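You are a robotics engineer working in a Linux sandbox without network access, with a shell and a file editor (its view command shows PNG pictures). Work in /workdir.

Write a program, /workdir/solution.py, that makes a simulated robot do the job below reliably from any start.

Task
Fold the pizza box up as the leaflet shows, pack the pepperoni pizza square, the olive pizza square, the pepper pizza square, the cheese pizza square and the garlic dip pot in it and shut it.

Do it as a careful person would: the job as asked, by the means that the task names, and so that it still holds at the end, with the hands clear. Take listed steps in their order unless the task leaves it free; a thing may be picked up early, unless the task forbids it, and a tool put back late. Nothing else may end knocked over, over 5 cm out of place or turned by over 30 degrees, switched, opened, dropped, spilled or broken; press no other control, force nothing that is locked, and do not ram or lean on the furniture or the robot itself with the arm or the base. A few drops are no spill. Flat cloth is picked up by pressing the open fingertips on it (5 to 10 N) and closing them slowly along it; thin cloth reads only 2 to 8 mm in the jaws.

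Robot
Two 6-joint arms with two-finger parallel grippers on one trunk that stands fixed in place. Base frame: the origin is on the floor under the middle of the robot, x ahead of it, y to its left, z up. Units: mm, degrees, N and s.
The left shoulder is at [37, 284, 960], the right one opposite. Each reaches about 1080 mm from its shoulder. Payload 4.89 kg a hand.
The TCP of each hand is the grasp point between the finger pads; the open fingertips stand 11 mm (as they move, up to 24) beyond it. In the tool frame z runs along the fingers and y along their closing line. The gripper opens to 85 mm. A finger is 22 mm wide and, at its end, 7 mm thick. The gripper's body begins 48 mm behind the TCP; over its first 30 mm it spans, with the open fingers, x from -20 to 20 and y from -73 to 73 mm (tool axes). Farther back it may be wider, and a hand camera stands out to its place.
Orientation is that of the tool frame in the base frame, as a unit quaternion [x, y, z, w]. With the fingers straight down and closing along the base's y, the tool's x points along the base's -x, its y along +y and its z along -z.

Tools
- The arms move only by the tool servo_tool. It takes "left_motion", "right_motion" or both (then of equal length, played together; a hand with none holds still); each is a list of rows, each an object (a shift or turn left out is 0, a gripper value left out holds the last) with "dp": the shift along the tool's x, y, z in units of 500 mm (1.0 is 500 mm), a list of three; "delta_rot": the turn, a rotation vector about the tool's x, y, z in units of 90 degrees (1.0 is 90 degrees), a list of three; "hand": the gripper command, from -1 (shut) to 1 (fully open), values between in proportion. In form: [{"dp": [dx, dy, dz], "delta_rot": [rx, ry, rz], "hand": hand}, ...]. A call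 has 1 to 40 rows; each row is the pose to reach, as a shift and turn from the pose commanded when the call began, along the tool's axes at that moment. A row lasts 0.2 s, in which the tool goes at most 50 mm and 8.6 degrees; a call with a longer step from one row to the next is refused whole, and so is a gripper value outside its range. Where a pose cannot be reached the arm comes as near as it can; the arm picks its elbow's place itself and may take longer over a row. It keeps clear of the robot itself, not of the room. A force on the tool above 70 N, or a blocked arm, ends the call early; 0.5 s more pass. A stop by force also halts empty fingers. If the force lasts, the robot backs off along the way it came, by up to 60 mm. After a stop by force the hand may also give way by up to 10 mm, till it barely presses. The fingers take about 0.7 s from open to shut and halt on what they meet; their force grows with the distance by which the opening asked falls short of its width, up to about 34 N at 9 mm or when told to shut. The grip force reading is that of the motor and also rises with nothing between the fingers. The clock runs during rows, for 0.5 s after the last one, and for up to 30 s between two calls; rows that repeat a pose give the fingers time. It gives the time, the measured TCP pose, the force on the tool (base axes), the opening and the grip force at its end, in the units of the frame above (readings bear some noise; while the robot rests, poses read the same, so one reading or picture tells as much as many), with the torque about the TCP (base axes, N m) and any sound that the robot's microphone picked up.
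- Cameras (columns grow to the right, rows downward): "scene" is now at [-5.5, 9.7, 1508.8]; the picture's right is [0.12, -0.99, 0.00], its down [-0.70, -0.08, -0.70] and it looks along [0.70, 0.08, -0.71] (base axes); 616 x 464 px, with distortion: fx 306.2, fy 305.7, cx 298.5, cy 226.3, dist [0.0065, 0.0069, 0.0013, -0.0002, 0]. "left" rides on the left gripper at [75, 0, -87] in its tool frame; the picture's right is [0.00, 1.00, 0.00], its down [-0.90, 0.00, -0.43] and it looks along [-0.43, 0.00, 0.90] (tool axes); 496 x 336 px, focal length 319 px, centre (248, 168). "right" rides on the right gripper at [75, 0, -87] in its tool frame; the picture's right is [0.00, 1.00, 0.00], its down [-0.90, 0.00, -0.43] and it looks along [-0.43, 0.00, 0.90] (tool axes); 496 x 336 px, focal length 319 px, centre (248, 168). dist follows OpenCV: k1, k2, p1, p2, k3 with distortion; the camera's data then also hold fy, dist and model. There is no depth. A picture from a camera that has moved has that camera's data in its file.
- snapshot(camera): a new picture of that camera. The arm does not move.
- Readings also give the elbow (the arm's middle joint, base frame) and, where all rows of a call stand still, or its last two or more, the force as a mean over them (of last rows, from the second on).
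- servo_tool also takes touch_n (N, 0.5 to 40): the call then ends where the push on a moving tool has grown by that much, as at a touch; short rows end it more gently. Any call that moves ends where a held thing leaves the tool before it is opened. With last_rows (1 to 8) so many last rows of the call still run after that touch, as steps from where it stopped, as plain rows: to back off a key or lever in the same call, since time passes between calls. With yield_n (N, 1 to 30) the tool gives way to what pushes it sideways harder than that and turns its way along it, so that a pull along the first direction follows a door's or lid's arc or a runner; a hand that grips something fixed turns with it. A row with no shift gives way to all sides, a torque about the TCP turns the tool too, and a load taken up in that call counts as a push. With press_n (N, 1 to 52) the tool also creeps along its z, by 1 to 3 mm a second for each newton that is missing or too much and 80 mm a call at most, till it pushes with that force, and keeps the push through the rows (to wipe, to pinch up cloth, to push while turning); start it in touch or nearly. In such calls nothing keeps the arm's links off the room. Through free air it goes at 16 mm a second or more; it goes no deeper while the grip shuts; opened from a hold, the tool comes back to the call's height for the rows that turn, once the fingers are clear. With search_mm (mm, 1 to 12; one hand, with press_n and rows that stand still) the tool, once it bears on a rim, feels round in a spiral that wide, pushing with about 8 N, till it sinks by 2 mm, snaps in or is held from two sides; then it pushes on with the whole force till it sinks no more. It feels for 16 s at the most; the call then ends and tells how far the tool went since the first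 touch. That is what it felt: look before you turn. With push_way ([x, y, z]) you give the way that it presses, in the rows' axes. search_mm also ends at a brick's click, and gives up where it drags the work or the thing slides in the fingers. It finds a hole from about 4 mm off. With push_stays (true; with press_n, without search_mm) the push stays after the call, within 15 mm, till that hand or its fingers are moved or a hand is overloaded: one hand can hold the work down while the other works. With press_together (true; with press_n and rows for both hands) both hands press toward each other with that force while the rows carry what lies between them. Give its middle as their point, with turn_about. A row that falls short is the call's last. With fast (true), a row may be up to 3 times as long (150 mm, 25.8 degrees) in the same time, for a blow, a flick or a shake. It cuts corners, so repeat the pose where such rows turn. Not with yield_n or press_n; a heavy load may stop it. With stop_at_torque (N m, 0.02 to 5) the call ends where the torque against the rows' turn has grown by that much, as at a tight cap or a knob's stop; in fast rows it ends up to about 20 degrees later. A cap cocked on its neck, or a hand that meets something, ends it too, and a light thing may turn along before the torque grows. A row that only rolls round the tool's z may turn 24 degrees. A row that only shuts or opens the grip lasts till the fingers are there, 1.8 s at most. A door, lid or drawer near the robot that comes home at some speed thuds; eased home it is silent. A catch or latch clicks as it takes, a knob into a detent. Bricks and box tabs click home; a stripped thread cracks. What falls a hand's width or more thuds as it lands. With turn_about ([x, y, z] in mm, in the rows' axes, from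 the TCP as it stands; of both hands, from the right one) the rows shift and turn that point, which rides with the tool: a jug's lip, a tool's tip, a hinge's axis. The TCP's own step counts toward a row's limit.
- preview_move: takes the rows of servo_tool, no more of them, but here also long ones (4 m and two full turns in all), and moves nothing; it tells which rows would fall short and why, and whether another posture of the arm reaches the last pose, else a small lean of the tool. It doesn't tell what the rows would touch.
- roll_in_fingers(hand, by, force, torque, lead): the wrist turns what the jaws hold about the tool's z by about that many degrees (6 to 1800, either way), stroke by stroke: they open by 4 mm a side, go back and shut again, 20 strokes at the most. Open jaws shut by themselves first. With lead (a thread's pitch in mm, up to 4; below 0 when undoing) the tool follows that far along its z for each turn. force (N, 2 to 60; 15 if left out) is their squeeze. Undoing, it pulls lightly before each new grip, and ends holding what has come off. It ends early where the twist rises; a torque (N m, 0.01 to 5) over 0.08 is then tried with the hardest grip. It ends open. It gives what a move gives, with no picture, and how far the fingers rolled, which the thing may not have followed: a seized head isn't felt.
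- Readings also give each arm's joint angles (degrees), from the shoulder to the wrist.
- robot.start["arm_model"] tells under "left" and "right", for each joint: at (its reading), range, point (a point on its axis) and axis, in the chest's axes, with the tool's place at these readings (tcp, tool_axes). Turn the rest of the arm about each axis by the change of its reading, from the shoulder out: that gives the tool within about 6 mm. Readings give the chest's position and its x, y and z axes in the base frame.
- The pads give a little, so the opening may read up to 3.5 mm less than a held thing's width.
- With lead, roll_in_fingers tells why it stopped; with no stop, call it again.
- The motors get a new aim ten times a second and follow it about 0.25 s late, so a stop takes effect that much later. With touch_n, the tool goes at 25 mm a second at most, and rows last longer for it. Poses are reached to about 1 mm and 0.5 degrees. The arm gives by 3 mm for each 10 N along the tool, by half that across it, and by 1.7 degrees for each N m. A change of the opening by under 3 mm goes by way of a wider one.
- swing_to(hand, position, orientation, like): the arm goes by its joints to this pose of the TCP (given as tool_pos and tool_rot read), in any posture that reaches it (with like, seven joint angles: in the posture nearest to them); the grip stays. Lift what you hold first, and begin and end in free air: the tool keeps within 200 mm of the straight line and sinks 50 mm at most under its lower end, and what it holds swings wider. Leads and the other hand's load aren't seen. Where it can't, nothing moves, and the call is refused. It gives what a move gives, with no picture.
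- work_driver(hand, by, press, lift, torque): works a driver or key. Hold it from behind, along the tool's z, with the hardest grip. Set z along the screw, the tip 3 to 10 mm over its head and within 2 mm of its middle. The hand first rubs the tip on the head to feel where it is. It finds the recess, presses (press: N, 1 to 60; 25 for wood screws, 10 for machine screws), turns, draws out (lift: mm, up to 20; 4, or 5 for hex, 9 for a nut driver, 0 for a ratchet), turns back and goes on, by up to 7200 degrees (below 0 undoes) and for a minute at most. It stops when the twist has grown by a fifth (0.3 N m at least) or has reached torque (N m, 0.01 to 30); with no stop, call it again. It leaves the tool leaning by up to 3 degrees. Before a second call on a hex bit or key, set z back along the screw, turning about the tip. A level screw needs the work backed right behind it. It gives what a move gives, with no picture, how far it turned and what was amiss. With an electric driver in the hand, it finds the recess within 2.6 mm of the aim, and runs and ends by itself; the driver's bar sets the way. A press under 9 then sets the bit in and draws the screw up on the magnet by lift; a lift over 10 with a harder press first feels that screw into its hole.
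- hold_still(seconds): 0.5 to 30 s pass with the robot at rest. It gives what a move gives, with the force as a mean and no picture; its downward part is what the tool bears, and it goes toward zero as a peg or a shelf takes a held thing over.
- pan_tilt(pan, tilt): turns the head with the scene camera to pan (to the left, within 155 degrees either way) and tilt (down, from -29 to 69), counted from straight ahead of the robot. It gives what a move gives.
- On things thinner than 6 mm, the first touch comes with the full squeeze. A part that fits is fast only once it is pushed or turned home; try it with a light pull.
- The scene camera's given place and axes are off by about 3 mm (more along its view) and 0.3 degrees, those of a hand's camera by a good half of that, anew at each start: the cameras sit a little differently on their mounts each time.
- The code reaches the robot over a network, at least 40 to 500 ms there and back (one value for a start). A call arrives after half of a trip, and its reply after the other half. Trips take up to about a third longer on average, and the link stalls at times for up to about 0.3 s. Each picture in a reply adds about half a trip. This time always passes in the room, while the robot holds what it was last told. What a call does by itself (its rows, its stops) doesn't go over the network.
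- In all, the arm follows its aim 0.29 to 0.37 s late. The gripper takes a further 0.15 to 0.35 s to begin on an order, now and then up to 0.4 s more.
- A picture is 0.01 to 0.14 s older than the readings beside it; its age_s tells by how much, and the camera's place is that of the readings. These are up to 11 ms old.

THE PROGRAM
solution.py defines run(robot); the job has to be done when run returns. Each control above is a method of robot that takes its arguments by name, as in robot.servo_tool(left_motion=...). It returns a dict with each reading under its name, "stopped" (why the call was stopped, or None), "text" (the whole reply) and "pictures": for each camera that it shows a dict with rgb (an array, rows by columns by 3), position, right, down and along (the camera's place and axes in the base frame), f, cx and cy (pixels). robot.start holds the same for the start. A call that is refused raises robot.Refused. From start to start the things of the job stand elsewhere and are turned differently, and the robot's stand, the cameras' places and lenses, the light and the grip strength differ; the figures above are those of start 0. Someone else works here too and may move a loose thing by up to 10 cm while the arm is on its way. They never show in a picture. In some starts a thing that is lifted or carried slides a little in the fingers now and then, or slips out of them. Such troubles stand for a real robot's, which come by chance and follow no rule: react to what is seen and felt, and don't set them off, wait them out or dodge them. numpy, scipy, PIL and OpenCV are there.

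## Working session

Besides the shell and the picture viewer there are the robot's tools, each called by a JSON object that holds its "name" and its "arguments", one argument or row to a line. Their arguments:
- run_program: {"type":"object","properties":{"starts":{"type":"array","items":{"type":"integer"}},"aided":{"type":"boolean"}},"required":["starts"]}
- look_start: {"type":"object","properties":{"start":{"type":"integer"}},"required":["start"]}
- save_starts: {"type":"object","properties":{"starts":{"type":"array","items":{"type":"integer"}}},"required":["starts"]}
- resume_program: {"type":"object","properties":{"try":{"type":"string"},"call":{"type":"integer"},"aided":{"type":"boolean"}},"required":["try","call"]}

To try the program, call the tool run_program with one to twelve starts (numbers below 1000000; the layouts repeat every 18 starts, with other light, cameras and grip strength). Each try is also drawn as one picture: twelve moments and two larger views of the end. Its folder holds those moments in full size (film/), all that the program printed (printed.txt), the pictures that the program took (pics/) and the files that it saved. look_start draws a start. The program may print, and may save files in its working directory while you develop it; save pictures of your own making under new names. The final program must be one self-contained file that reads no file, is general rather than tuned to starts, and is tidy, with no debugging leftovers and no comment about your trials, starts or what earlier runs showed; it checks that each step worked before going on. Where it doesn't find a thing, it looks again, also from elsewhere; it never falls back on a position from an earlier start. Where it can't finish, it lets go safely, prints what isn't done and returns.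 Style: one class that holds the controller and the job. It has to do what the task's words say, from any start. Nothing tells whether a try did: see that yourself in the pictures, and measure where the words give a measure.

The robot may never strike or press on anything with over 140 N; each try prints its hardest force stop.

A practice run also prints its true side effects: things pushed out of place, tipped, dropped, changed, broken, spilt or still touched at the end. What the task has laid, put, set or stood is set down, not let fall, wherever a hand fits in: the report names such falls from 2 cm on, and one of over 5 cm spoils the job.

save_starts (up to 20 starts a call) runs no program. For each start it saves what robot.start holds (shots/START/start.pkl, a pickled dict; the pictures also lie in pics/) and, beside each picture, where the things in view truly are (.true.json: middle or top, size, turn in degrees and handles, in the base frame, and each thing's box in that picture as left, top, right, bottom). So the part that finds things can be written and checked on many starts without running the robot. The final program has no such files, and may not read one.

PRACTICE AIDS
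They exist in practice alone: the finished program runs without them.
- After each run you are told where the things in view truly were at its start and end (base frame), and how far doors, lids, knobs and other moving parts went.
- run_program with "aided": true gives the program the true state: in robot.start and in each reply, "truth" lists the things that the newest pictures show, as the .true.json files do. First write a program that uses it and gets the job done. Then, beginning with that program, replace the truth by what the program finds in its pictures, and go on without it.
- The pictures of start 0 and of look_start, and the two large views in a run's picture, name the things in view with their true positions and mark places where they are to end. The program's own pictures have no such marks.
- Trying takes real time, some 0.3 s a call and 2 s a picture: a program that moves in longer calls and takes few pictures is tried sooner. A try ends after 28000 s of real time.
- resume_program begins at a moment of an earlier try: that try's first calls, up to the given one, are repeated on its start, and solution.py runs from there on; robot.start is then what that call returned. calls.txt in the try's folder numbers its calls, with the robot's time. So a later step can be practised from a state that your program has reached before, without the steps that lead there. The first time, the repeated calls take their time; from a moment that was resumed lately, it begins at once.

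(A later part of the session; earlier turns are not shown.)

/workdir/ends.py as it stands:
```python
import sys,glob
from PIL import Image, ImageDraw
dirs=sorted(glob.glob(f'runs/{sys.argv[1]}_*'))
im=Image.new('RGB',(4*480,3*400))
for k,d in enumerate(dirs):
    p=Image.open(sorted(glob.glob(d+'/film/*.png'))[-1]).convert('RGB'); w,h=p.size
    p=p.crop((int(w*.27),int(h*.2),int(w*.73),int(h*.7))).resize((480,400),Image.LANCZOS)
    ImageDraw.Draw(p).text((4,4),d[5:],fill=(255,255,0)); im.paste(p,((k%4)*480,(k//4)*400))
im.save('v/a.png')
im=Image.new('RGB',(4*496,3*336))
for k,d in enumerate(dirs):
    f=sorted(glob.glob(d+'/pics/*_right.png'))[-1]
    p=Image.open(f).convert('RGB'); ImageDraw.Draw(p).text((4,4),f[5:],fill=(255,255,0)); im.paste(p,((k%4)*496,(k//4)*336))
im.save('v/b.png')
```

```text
start 5009: the program ran to its end; ended at 765 s after 336 calls; force stops 0; side effects: none; picture: runs/061_start5009/film.png
truly, at the start (base frame, mm): pizza box middle [746.0, 267.0, 741.0], turned -51.0 degrees; pepperoni pizza square middle [476.0, 10.0, 754.0], turned -129.0 degrees; pizza box inside top [747.0, 268.0, 743.0], turned -51.0 degrees; olive pizza square middle [417.0, -55.0, 754.0], turned -134.0 degrees; pepper pizza square middle [550.0, -56.0, 754.0], turned -136.0 degrees; cheese pizza square middle [491.0, -122.0, 754.0], turned -130.0 degrees; garlic dip pot middle [593.0, -154.0, 754.0], turned -132.0 degrees; pizza box left side middle [669.0, 361.0, 741.0], turned to 0.0 degrees (shut 90.0, open 0.0); pizza box left front ear middle [571.0, 280.0, 741.0], turned to -0.0 degrees (shut 90.0, open 0.0); baking tray middle [519.0, -87.0, 744.0], turned -132.0 degrees; pizza box front wall middle [648.0, 188.0, 741.0],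 turned to -0.0 degrees (shut 90.0, open 0.0); pizza box left back ear middle [767.0, 440.0, 741.0], turned to 0.0 degrees (shut 90.0, open 0.0); pizza box wall top middle [627.0, 170.0, 741.0], turned to 0.0 degrees (shut 90.0, open 0.0); pizza box back wall middle [843.0, 347.0, 741.0], turned to -0.0 degrees (shut 90.0, open 0.0); pizza box inner wall middle [606.0, 153.0, 741.0], turned to 0.0 degrees (shut 90.0, open 0.0); pizza box right side middle [822.0, 174.0, 741.0], turned to 0.0 degrees (shut 90.0, open 0.0)
truly, at the end (base frame, mm): pizza box middle [652.0, 194.0, 741.0], turned 6.0 degrees; pepperoni pizza square middle [695.0, 248.0, 753.0], turned 5.0 degrees; pizza box inside top [652.0, 196.0, 743.0], turned 6.0 degrees; olive pizza square middle [595.0, 240.0, 753.0], turned 6.0 degrees; pepper pizza square middle [707.0, 156.0, 753.0], turned 5.0 degrees; cheese pizza square middle [604.0, 143.0, 753.0], turned 6.0 degrees; garlic dip pot middle [646.0, 194.0, 753.0], turned -152.0 degrees; pizza box left back ear middle [573.0, 285.0, 766.0], turned to 89.6 degrees (shut 90.0, open 0.0); pizza box back wall middle [642.0, 297.0, 766.0], turned to 87.5 degrees (shut 90.0, open 0.0); pizza box left lid wing middle [562.0, 190.0, 767.0], turned to 96.6 degrees (shut 90.0, open 0.0); pizza box left side middle [555.0, 185.0, 766.0], turned to 89.6 degrees (shut 90.0, open 0.0); pizza box lid middle [651.0, 201.0, 786.0], turned to 94.4 degrees (shut 90.0, open 0.0); pizza box right back ear middle [711.0, 299.0, 766.0], turned to 89.6 degrees (shut 90.0, open 0.0)
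truly, parts that move: pizza box left side turns from 90 (shut) to 0 (open) degrees: 0 at the start, 0 to 145.5 on the way, 89.6 at the end; pizza box left front ear turns from 90 (shut) to 0 (open) degrees: -0 at the start, -25.7 to 168.3 on the way, 89.6 at the end; pizza box front wall turns from 90 (shut) to 0 (open) degrees: -0 at the start, -0.2 to 92.3 on the way, 89.5 at the end; pizza box left back ear turns from 90 (shut) to 0 (open) degrees: 0 at the start, -25.7 to 164.7 on the way, 89.6 at the end; pizza box wall top turns from 90 (shut) to 0 (open) degrees: 0 at the start, -9.7 to 88.8 on the way, 86.9 at the end; pizza box back wall turns from 90 (shut) to 0 (open) degrees: -0 at the start, -0.1 to 90.5 on the way, 87.5 at the end; pizza box inner wall turns from 90 (shut) to 0 (open) degrees: 0 at the start, 0 to 137.5 on the way, 93.4 at the end; pizza box right side turns from 90 (shut) to 0 (open) degrees: 0 at the start, 0 to 145.6 on the way, 89.6 at the end
The box is folded, packed and shut.

start 5016: the program ran to its end; ended at 717 s after 336 calls; force stops 0; side effects: none; picture: runs/061_start5016/film.png
truly, at the start (base frame, mm): pizza box middle [702.0, 178.0, 741.0], turned -35.0 degrees; pepperoni pizza square middle [636.0, -210.0, 754.0], turned 56.0 degrees; pizza box inside top [703.0, 179.0, 743.0], turned -35.0 degrees; olive pizza square middle [688.0, -140.0, 754.0], turned 51.0 degrees; pepper pizza square middle [556.0, -150.0, 754.0], turned 49.0 degrees; cheese pizza square middle [609.0, -80.0, 754.0], turned 55.0 degrees; garlic dip pot middle [505.0, -56.0, 754.0], turned 53.0 degrees; baking tray middle [584.0, -117.0, 744.0], turned 53.0 degrees; pizza box left back ear middle [676.0, 349.0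, 741.0], turned to 0.0 degrees (shut 90.0, open 0.0); pizza box left side middle [604.0, 247.0, 741.0], turned to 0.0 degrees (shut 90.0, open 0.0); pizza box back wall middle [775.0, 280.0, 741.0], turned to -0.0 degrees (shut 90.0, open 0.0); pizza box left lid wing middle [756.0, 445.0, 741.0], turned to 0.0 degrees (shut 90.0, open 0.0); pizza box left front ear middle [530.0, 143.0, 741.0], turned to -0.0 degrees (shut 90.0, open 0.0); pizza box lid middle [844.0, 379.0, 741.0], turned to 0.0 degrees (shut 90.0, open 0.0); pizza box right front ear middle [727.0, 4.0, 741.0], turned to -0.0 degrees (shut 90.0, open 0.0); pizza box front wall middle [630.0, 75.0, 741.0], turned to -0.0 degrees (shut 90.0, open 0.0)
truly, at the end (base frame, mm): pizza box middle [668.0, 206.0, 741.0], turned 7.0 degrees; pepperoni pizza square middle [711.0, 262.0, 753.0], turned -173.0 degrees; pizza box inside top [667.0, 208.0, 743.0], turned 7.0 degrees; olive pizza square middle [609.0, 248.0, 753.0], turned -172.0 degrees; pepper pizza square middle [723.0, 168.0, 753.0], turned -172.0 degrees; cheese pizza square middle [622.0, 154.0, 753.0], turned -172.0 degrees; garlic dip pot middle [664.0, 207.0, 753.0], turned 21.0 degrees; pizza box left back ear middle [586.0, 295.0, 766.0], turned to 89.5 degrees (shut 90.0, open 0.0); pizza box back wall middle [654.0, 308.0, 766.0], turned to 87.5 degrees (shut 90.0, open 0.0); pizza box left lid wing middle [578.0, 199.0, 767.0], turned to 96.1 degrees (shut 90.0, open 0.0); pizza box left side middle [572.0, 194.0, 766.0], turned to 89.6 degrees (shut 90.0, open 0.0); pizza box lid middle [667.0, 213.0, 786.0], turned to 94.4 degrees (shut 90.0, open 0.0); pizza box right back ear middle [724.0, 313.0, 766.0], turned to 89.5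 degrees (shut 90.0, open 0.0)
truly, parts that move: pizza box left back ear turns from 90 (shut) to 0 (open) degrees: 0 at the start, -26.9 to 163.9 on the way, 89.5 at the end; pizza box left side turns from 90 (shut) to 0 (open) degrees: 0 at the start, 0 to 145.9 on the way, 89.6 at the end; pizza box back wall turns from 90 (shut) to 0 (open) degrees: -0 at the start, -0.2 to 90.5 on the way, 87.5 at the end; pizza box left lid wing turns from 90 (shut) to 0 (open) degrees: 0 at the start, 0 to 172 on the way, 96.1 at the end; pizza box left front ear turns from 90 (shut) to 0 (open) degrees: -0 at the start, -26.9 to 163.9 on the way, 89.6 at the end; pizza box lid turns from 90 (shut) to 0 (open) degrees: 0 at the start, -0.1 to 94.4 on the way, 94.4 at the end; pizza box right front ear turns from 90 (shut) to 0 (open) degrees: -0 at the start, -25.8 to 165.5 on the way, 89.6 at the end; pizza box front wall turns from 90 (shut) to 0 (open) degrees: -0 at the start, -0.2 to 92.4 on the way, 89.5 at the end
The box is folded, packed and shut.

start 7003: the program ran to its end; ended at 682 s after 336 calls; force stops 0; side effects: none; picture: runs/061_start7003/film.png
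truly, at the start (base frame, mm): pizza box middle [809.0, 215.0, 741.0], turned -11.0 degrees; pepperoni pizza square middle [869.0, -182.0, 754.0], turned 98.0 degrees; pizza box inside top [809.0, 217.0, 743.0], turned -11.0 degrees; olive pizza square middle [861.0, -94.0, 754.0], turned 93.0 degrees; pepper pizza square middle [769.0, -191.0, 754.0], turned 91.0 degrees; cheese pizza square middle [761.0, -104.0, 754.0], turned 97.0 degrees; garlic dip pot middle [669.0, -156.0, 754.0], turned 95.0 degrees; pizza box left back ear middle [715.0, 361.0, 741.0], turned to 0.0 degrees (shut 90.0, open 0.0); pizza box left side middle [690.0, 239.0, 741.0], turned to 0.0 degrees (shut 90.0, open 0.0); pizza box left lid wing middle [748.0, 482.0, 741.0], turned to 0.0 degrees (shut 90.0, open 0.0); baking tray middle [768.0, -147.0, 744.0], turned 95.0 degrees; pizza box back wall middle [833.0, 339.0, 741.0], turned to -0.0 degrees (shut 90.0, open 0.0); pizza box lid middle [856.0, 457.0, 741.0], turned to 0.0 degrees (shut 90.0, open 0.0); pizza box left front ear middle [666.0, 114.0, 741.0], turned to -0.0 degrees (shut 90.0, open 0.0); pizza box right back ear middle [951.0, 315.0, 741.0], turned to 0.0 degrees (shut 90.0, open 0.0); pizza box front wall middle [785.0, 92.0, 741.0], turned to -0.0 degrees (shut 90.0, open 0.0)
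truly, at the end (base frame, mm): pizza box middle [700.0, 126.0, 741.0], turned 8.0 degrees; pepperoni pizza square middle [742.0, 183.0, 753.0], turned -172.0 degrees; pizza box inside top [700.0, 127.0, 743.0], turned 8.0 degrees; olive pizza square middle [641.0, 168.0, 753.0], turned -171.0 degrees; pepper pizza square middle [757.0, 86.0, 753.0], turned -173.0 degrees; cheese pizza square middle [655.0, 73.0, 753.0], turned -171.0 degrees; garlic dip pot middle [697.0, 127.0, 753.0], turned 81.0 degrees; pizza box left back ear middle [616.0, 213.0, 766.0], turned to 89.5 degrees (shut 90.0, open 0.0); pizza box back wall middle [685.0, 227.0, 766.0], turned to 87.5 degrees (shut 90.0, open 0.0)
truly, parts that move: pizza box left back ear turns from 90 (shut) to 0 (open) degrees: 0 at the start, -24.7 to 162.7 on the way, 89.5 at the end; pizza box left side turns from 90 (shut) to 0 (open) degrees: 0 at the start, 0 to 145.2 on the way, 89.6 at the end; pizza box left lid wing turns from 90 (shut) to 0 (open) degrees: 0 at the start, -0.3 to 171.9 on the way, 96.2 at the end; pizza box back wall turns from 90 (shut) to 0 (open) degrees: -0 at the start, -0 to 90.5 on the way, 87.5 at the end; pizza box lid turns from 90 (shut) to 0 (open) degrees: 0 at the start, -0.1 to 94.4 on the way, 94.4 at the end; pizza box left front ear turns from 90 (shut) to 0 (open) degrees: -0 at the start, -24.7 to 164.1 on the way, 89.6 at the end; pizza box right back ear turns from 90 (shut) to 0 (open) degrees: 0 at the start, -25.5 to 165.7 on the way, 89.5 at the end; pizza box front wall turns from 90 (shut) to 0 (open) degrees: -0 at the start, -0.2 to 92.8 on the way, 89.4 at the end
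The box is folded, packed and shut.

start 7007: the program ran to its end; ended at 725 s after 334 calls; force stops 0; side effects: none; picture: runs/061_start7007/film.png
truly, at the start (base frame, mm): pizza box middle [746.0, 268.0, 741.0], turned -51.0 degrees; pepperoni pizza square middle [476.0, 11.0, 754.0], turned -129.0 degrees; pizza box inside top [747.0, 269.0, 743.0], turned -51.0 degrees; olive pizza square middle [417.0, -55.0, 754.0], turned -134.0 degrees; pepper pizza square middle [550.0, -56.0, 754.0], turned -136.0 degrees; cheese pizza square middle [491.0, -122.0, 754.0], turned -130.0 degrees; garlic dip pot middle [593.0, -154.0, 754.0], turned -132.0 degrees; pizza box left side middle [669.0, 361.0, 741.0], turned to 0.0 degrees (shut 90.0, open 0.0); pizza box left back ear middle [766.0, 440.0, 741.0], turned to 0.0 degrees (shut 90.0, open 0.0); pizza box left front ear middle [571.0, 280.0, 741.0], turned to -0.0 degrees (shut 90.0, open 0.0); pizza box back wall middle [843.0, 347.0, 741.0], turned to -0.0 degrees (shut 90.0, open 0.0); baking tray middle [519.0, -87.0, 744.0], turned -132.0 degrees; pizza box front wall middle [648.0, 188.0, 741.0], turned to -0.0 degrees (shut 90.0, open 0.0); pizza box wall top middle [627.0, 171.0, 741.0], turned to 0.0 degrees (shut 90.0, open 0.0); pizza box inner wall middle [606.0, 154.0, 741.0], turned to 0.0 degrees (shut 90.0, open 0.0); pizza box right side middle [822.0, 174.0, 741.0], turned to 0.0 degrees (shut 90.0, open 0.0)
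truly, at the end (base frame, mm): pizza box middle [654.0, 198.0, 741.0], turned 9.0 degrees; pepperoni pizza square middle [695.0, 257.0, 753.0], turned 8.0 degrees; pizza box inside top [653.0, 199.0, 743.0], turned 9.0 degrees; olive pizza square middle [595.0, 238.0, 753.0], turned 10.0 degrees; pepper pizza square middle [710.0, 161.0, 753.0], turned 8.0 degrees; cheese pizza square middle [609.0, 145.0, 753.0], turned 8.0 degrees; garlic dip pot middle [650.0, 200.0, 753.0], turned -149.0 degrees; pizza box left back ear middle [570.0, 284.0, 766.0], turned to 89.6 degrees (shut 90.0, open 0.0); pizza box back wall middle [638.0, 299.0, 766.0], turned to 87.5 degrees (shut 90.0, open 0.0); pizza box left lid wing middle [564.0, 188.0, 767.0], turned to 95.7 degrees (shut 90.0, open 0.0); pizza box lid middle [653.0, 205.0, 786.0], turned to 94.4 degrees (shut 90.0, open 0.0); pizza box right back ear middle [707.0, 306.0, 766.0], turned to 89.6 degrees (shut 90.0, open 0.0); pizza box left side middle [558.0, 183.0, 766.0], turned to 89.6 degrees (shut 90.0, open 0.0)
truly, parts that move: pizza box left side turns from 90 (shut) to 0 (open) degrees: 0 at the start, 0 to 144.9 on the way, 89.6 at the end; pizza box left back ear turns from 90 (shut) to 0 (open) degrees: 0 at the start, -23.8 to 162.2 on the way, 89.6 at the end; pizza box left front ear turns from 90 (shut) to 0 (open) degrees: -0 at the start, -23.9 to 163.6 on the way, 89.6 at the end; pizza box back wall turns from 90 (shut) to 0 (open) degrees: -0 at the start, -0.3 to 90.5 on the way, 87.5 at the end; pizza box front wall turns from 90 (shut) to 0 (open) degrees: -0 at the start, -0.2 to 92.5 on the way, 89.5 at the end; pizza box wall top turns from 90 (shut) to 0 (open) degrees: 0 at the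 start, 0 to 84.3 on the way, 82.7 at the end; pizza box inner wall turns from 90 (shut) to 0 (open) degrees: 0 at the start, 0 to 128.3 on the way, 96.6 at the end; pizza box right side turns from 90 (shut) to 0 (open) degrees: 0 at the start, 0 to 145.2 on the way, 89.6 at the end
The box is folded, packed and shut.

start 7014: the program ran to its end; ended at 677 s after 335 calls; force stops 0; side effects: none; picture: runs/061_start7014/film.png
truly, at the start (base frame, mm): pizza box middle [702.0, 177.0, 741.0], turned -35.0 degrees; pepperoni pizza square middle [636.0, -210.0, 754.0], turned 56.0 degrees; pizza box inside top [703.0, 179.0, 743.0], turned -35.0 degrees; olive pizza square middle [688.0, -140.0, 754.0], turned 51.0 degrees; pepper pizza square middle [556.0, -150.0, 754.0], turned 49.0 degrees; cheese pizza square middle [608.0, -80.0, 754.0], turned 55.0 degrees; garlic dip pot middle [505.0, -57.0, 754.0], turned 53.0 degrees; pizza box left side middle [604.0, 247.0, 741.0], turned to 0.0 degrees (shut 90.0, open 0.0); pizza box left back ear middle [676.0, 349.0, 741.0], turned to 0.0 degrees (shut 90.0, open 0.0); baking tray middle [584.0, -117.0, 744.0], turned 53.0 degrees; pizza box back wall middle [775.0, 280.0, 741.0], turned to -0.0 degrees (shut 90.0, open 0.0); pizza box left front ear middle [530.0, 143.0, 741.0], turned to -0.0 degrees (shut 90.0, open 0.0); pizza box left lid wing middle [756.0, 445.0, 741.0], turned to 0.0 degrees (shut 90.0, open 0.0); pizza box lid middle [845.0, 378.0, 741.0], turned to 0.0 degrees (shut 90.0, open 0.0); pizza box front wall middle [630.0, 75.0, 741.0], turned to -0.0 degrees (shut 90.0, open 0.0); pizza box wall top middle [614.0, 52.0, 741.0], turned to 0.0 degrees (shut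 90.0, open 0.0)
truly, at the end (base frame, mm): pizza box middle [670.0, 207.0, 741.0], turned 8.0 degrees; pepperoni pizza square middle [712.0, 264.0, 753.0], turned -174.0 degrees; pizza box inside top [670.0, 208.0, 743.0], turned 8.0 degrees; olive pizza square middle [611.0, 249.0, 753.0], turned -172.0 degrees; pepper pizza square middle [725.0, 168.0, 753.0], turned -172.0 degrees; cheese pizza square middle [626.0, 155.0, 753.0], turned -171.0 degrees; garlic dip pot middle [670.0, 210.0, 753.0], turned 21.0 degrees; pizza box left back ear middle [588.0, 295.0, 766.0], turned to 89.6 degrees (shut 90.0, open 0.0); pizza box back wall middle [656.0, 308.0, 766.0], turned to 87.5 degrees (shut 90.0, open 0.0); pizza box left lid wing middle [580.0, 199.0, 767.0], turned to 95.5 degrees (shut 90.0, open 0.0); pizza box left side middle [575.0, 194.0, 766.0], turned to 89.6 degrees (shut 90.0, open 0.0); pizza box lid middle [669.0, 214.0, 786.0], turned to 94.4 degrees (shut 90.0, open 0.0); pizza box right back ear middle [726.0, 314.0, 766.0], turned to 89.6 degrees (shut 90.0, open 0.0)
truly, parts that move: pizza box left side turns from 90 (shut) to 0 (open) degrees: 0 at the start, 0 to 145.3 on the way, 89.6 at the end; pizza box left back ear turns from 90 (shut) to 0 (open) degrees: 0 at the start, -25.1 to 161.3 on the way, 89.6 at the end; pizza box back wall turns from 90 (shut) to 0 (open) degrees: -0 at the start, -0 to 90.5 on the way, 87.5 at the end; pizza box left front ear turns from 90 (shut) to 0 (open) degrees: -0 at the start, -25.2 to 163.7 on the way, 89.6 at the end; pizza box left lid wing turns from 90 (shut) to 0 (open) degrees: 0 at the start, 0 to 172 on the way, 95.5 at the end; pizza box lid turns from 90 (shut) to 0 (open)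 degrees: 0 at the start, -0.1 to 94.4 on the way, 94.4 at the end; pizza box front wall turns from 90 (shut) to 0 (open) degrees: -0 at the start, -0.2 to 92.9 on the way, 89.5 at the end; pizza box wall top turns from 90 (shut) to 0 (open) degrees: 0 at the start, 0 to 84.7 on the way, 84.7 at the end
The box is folded, packed and shut.
```

```bash
cd /workdir && python3 ends.py 061 && cmp solution.py final.py && cmp solution.py runs/061_start314/solution.py && cmp solution.py runs/058_start302/solution.py && echo "solution.py is the tested file"; cat runs/061_*/printed.txt | sort | uniq -c; cat runs/058_*/printed.txt | cut -c1-90 | sort | uniq -c; grep -n "^import\|^from\|^class \|^def run\|print(" solution.py; grep -n -i "open(\|pickle\|truth\|trial\|debug" solution.py
```

```text
solution.py is the tested file
     12 The box is folded, packed and shut.
      1 Could not fold the second side up: stopped in row 5 (right hand): the force on the tool pa
      2 Could not pack the garlic dip pot: the garlic dip pot is not in the fingers.
     12 The box is folded, packed and shut.
7:import re
8:from collections import namedtuple
9:from functools import cache, partial
11:import cv2
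12:import numpy as np
13:from scipy.ndimage import gaussian_filter1d
14:from scipy.spatial.transform import Rotation
94:class PizzaBoxJob:
1274:                print(f"While letting go: {trouble}.")
1286:                print(f"Could not {name}: {trouble}.")
1295:            print("Not done:", "; ".join(name for name, _ in steps))
1298:            print("The box is folded, packed and shut.")
1301:def run(robot):
```

View /workdir/v/a.png

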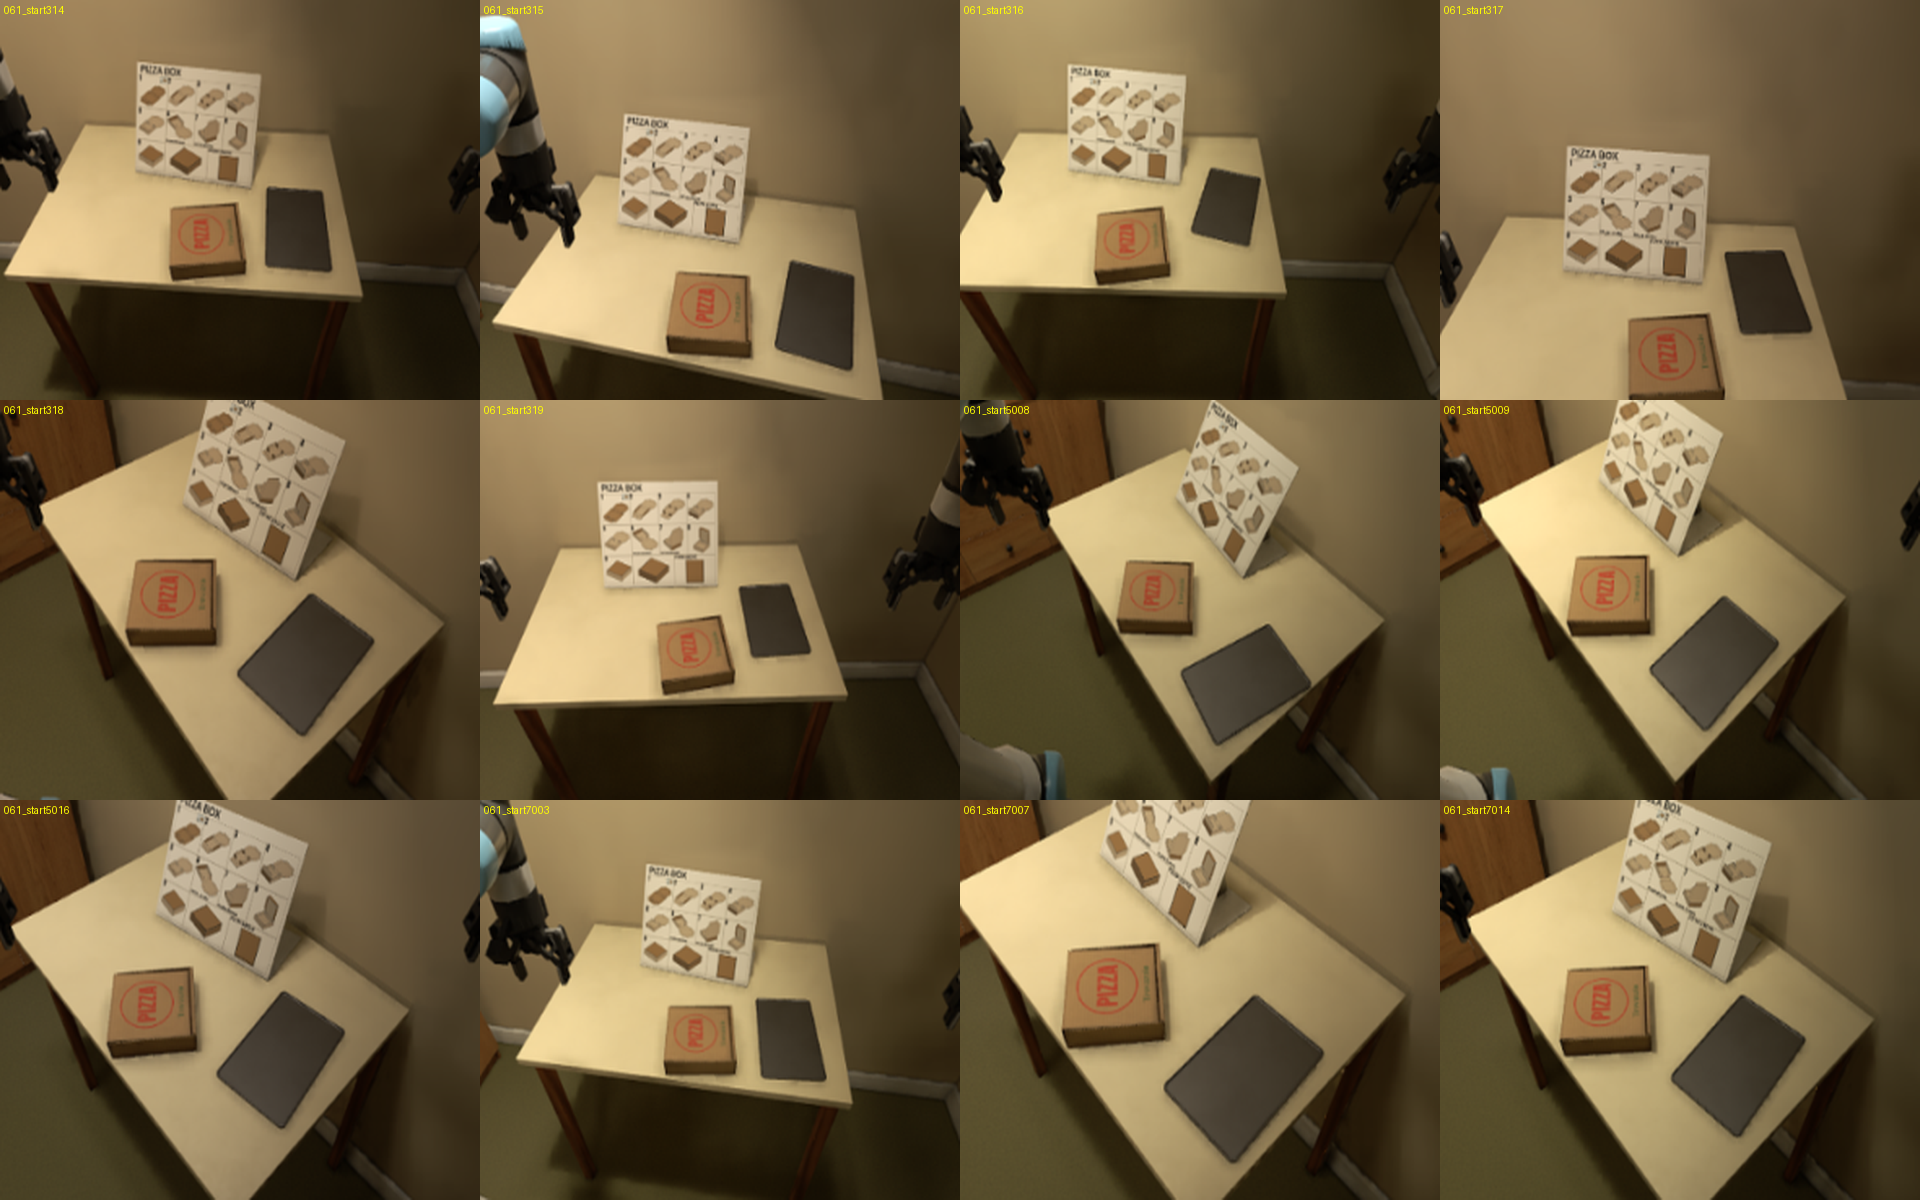

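View /workdir/v/b.png

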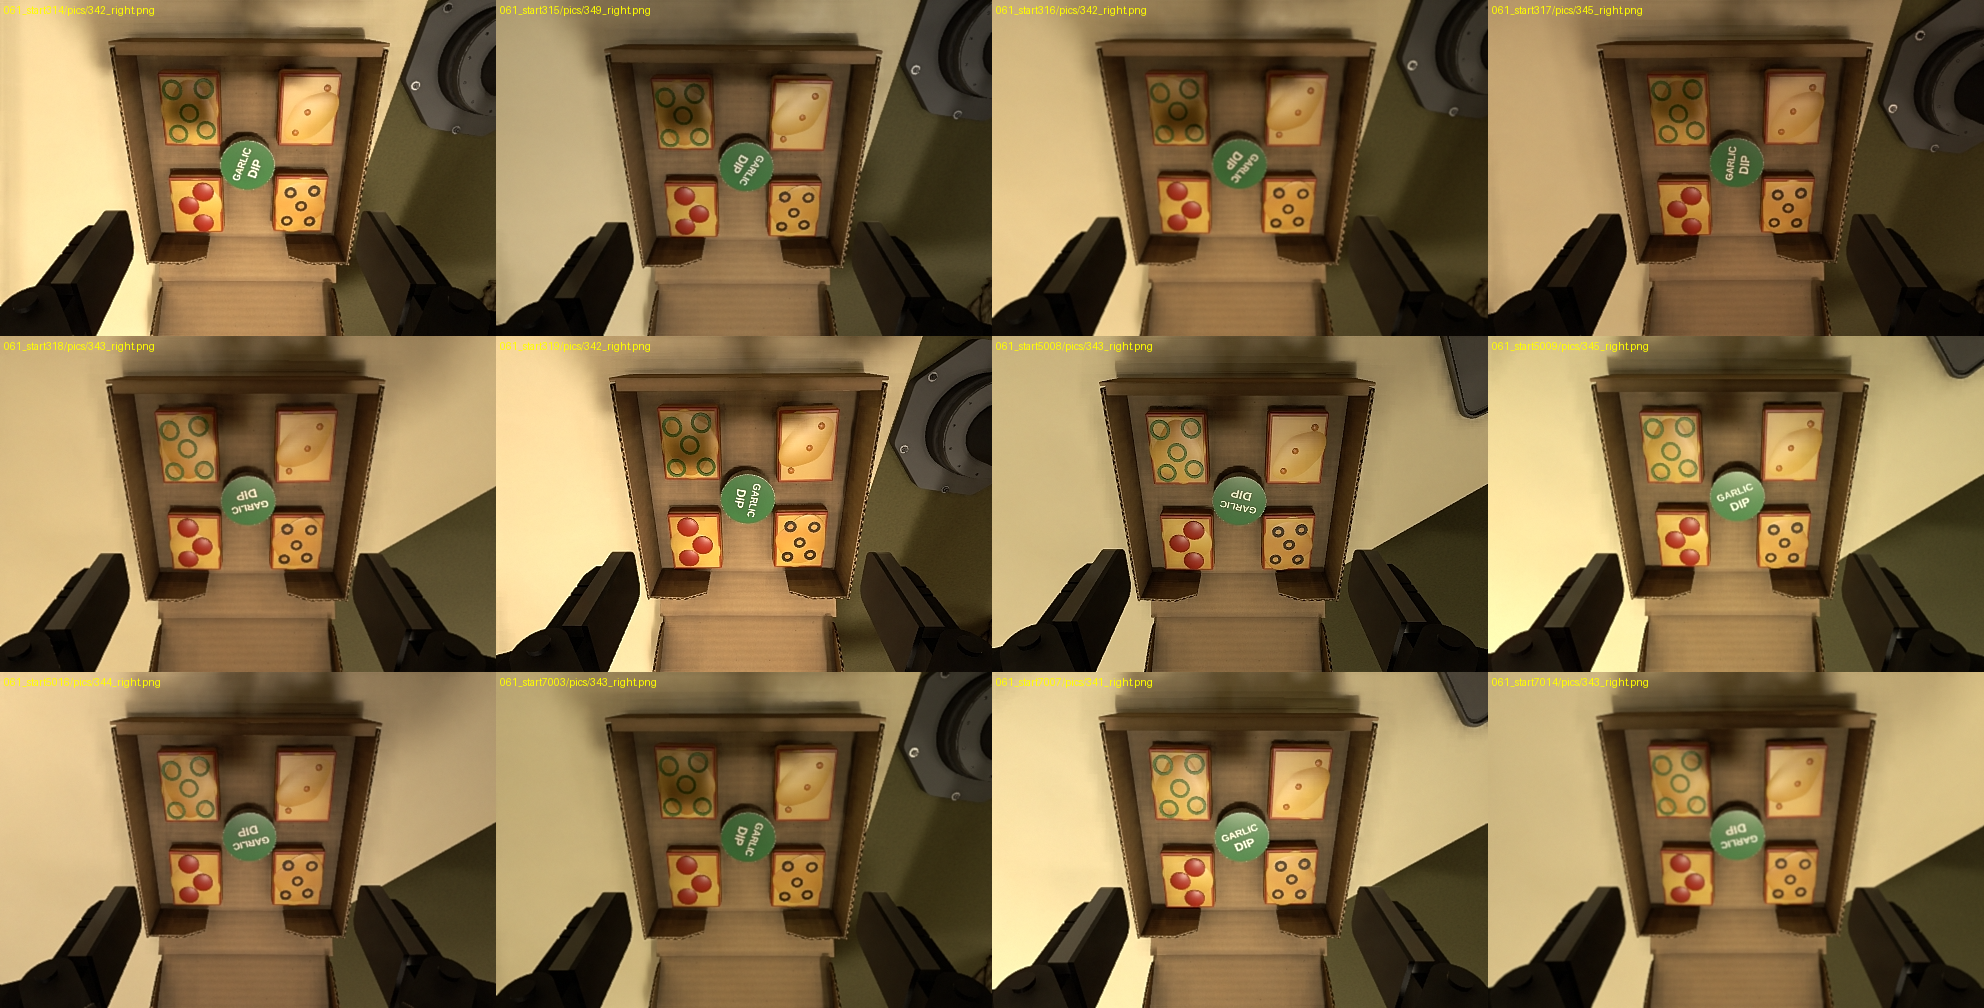

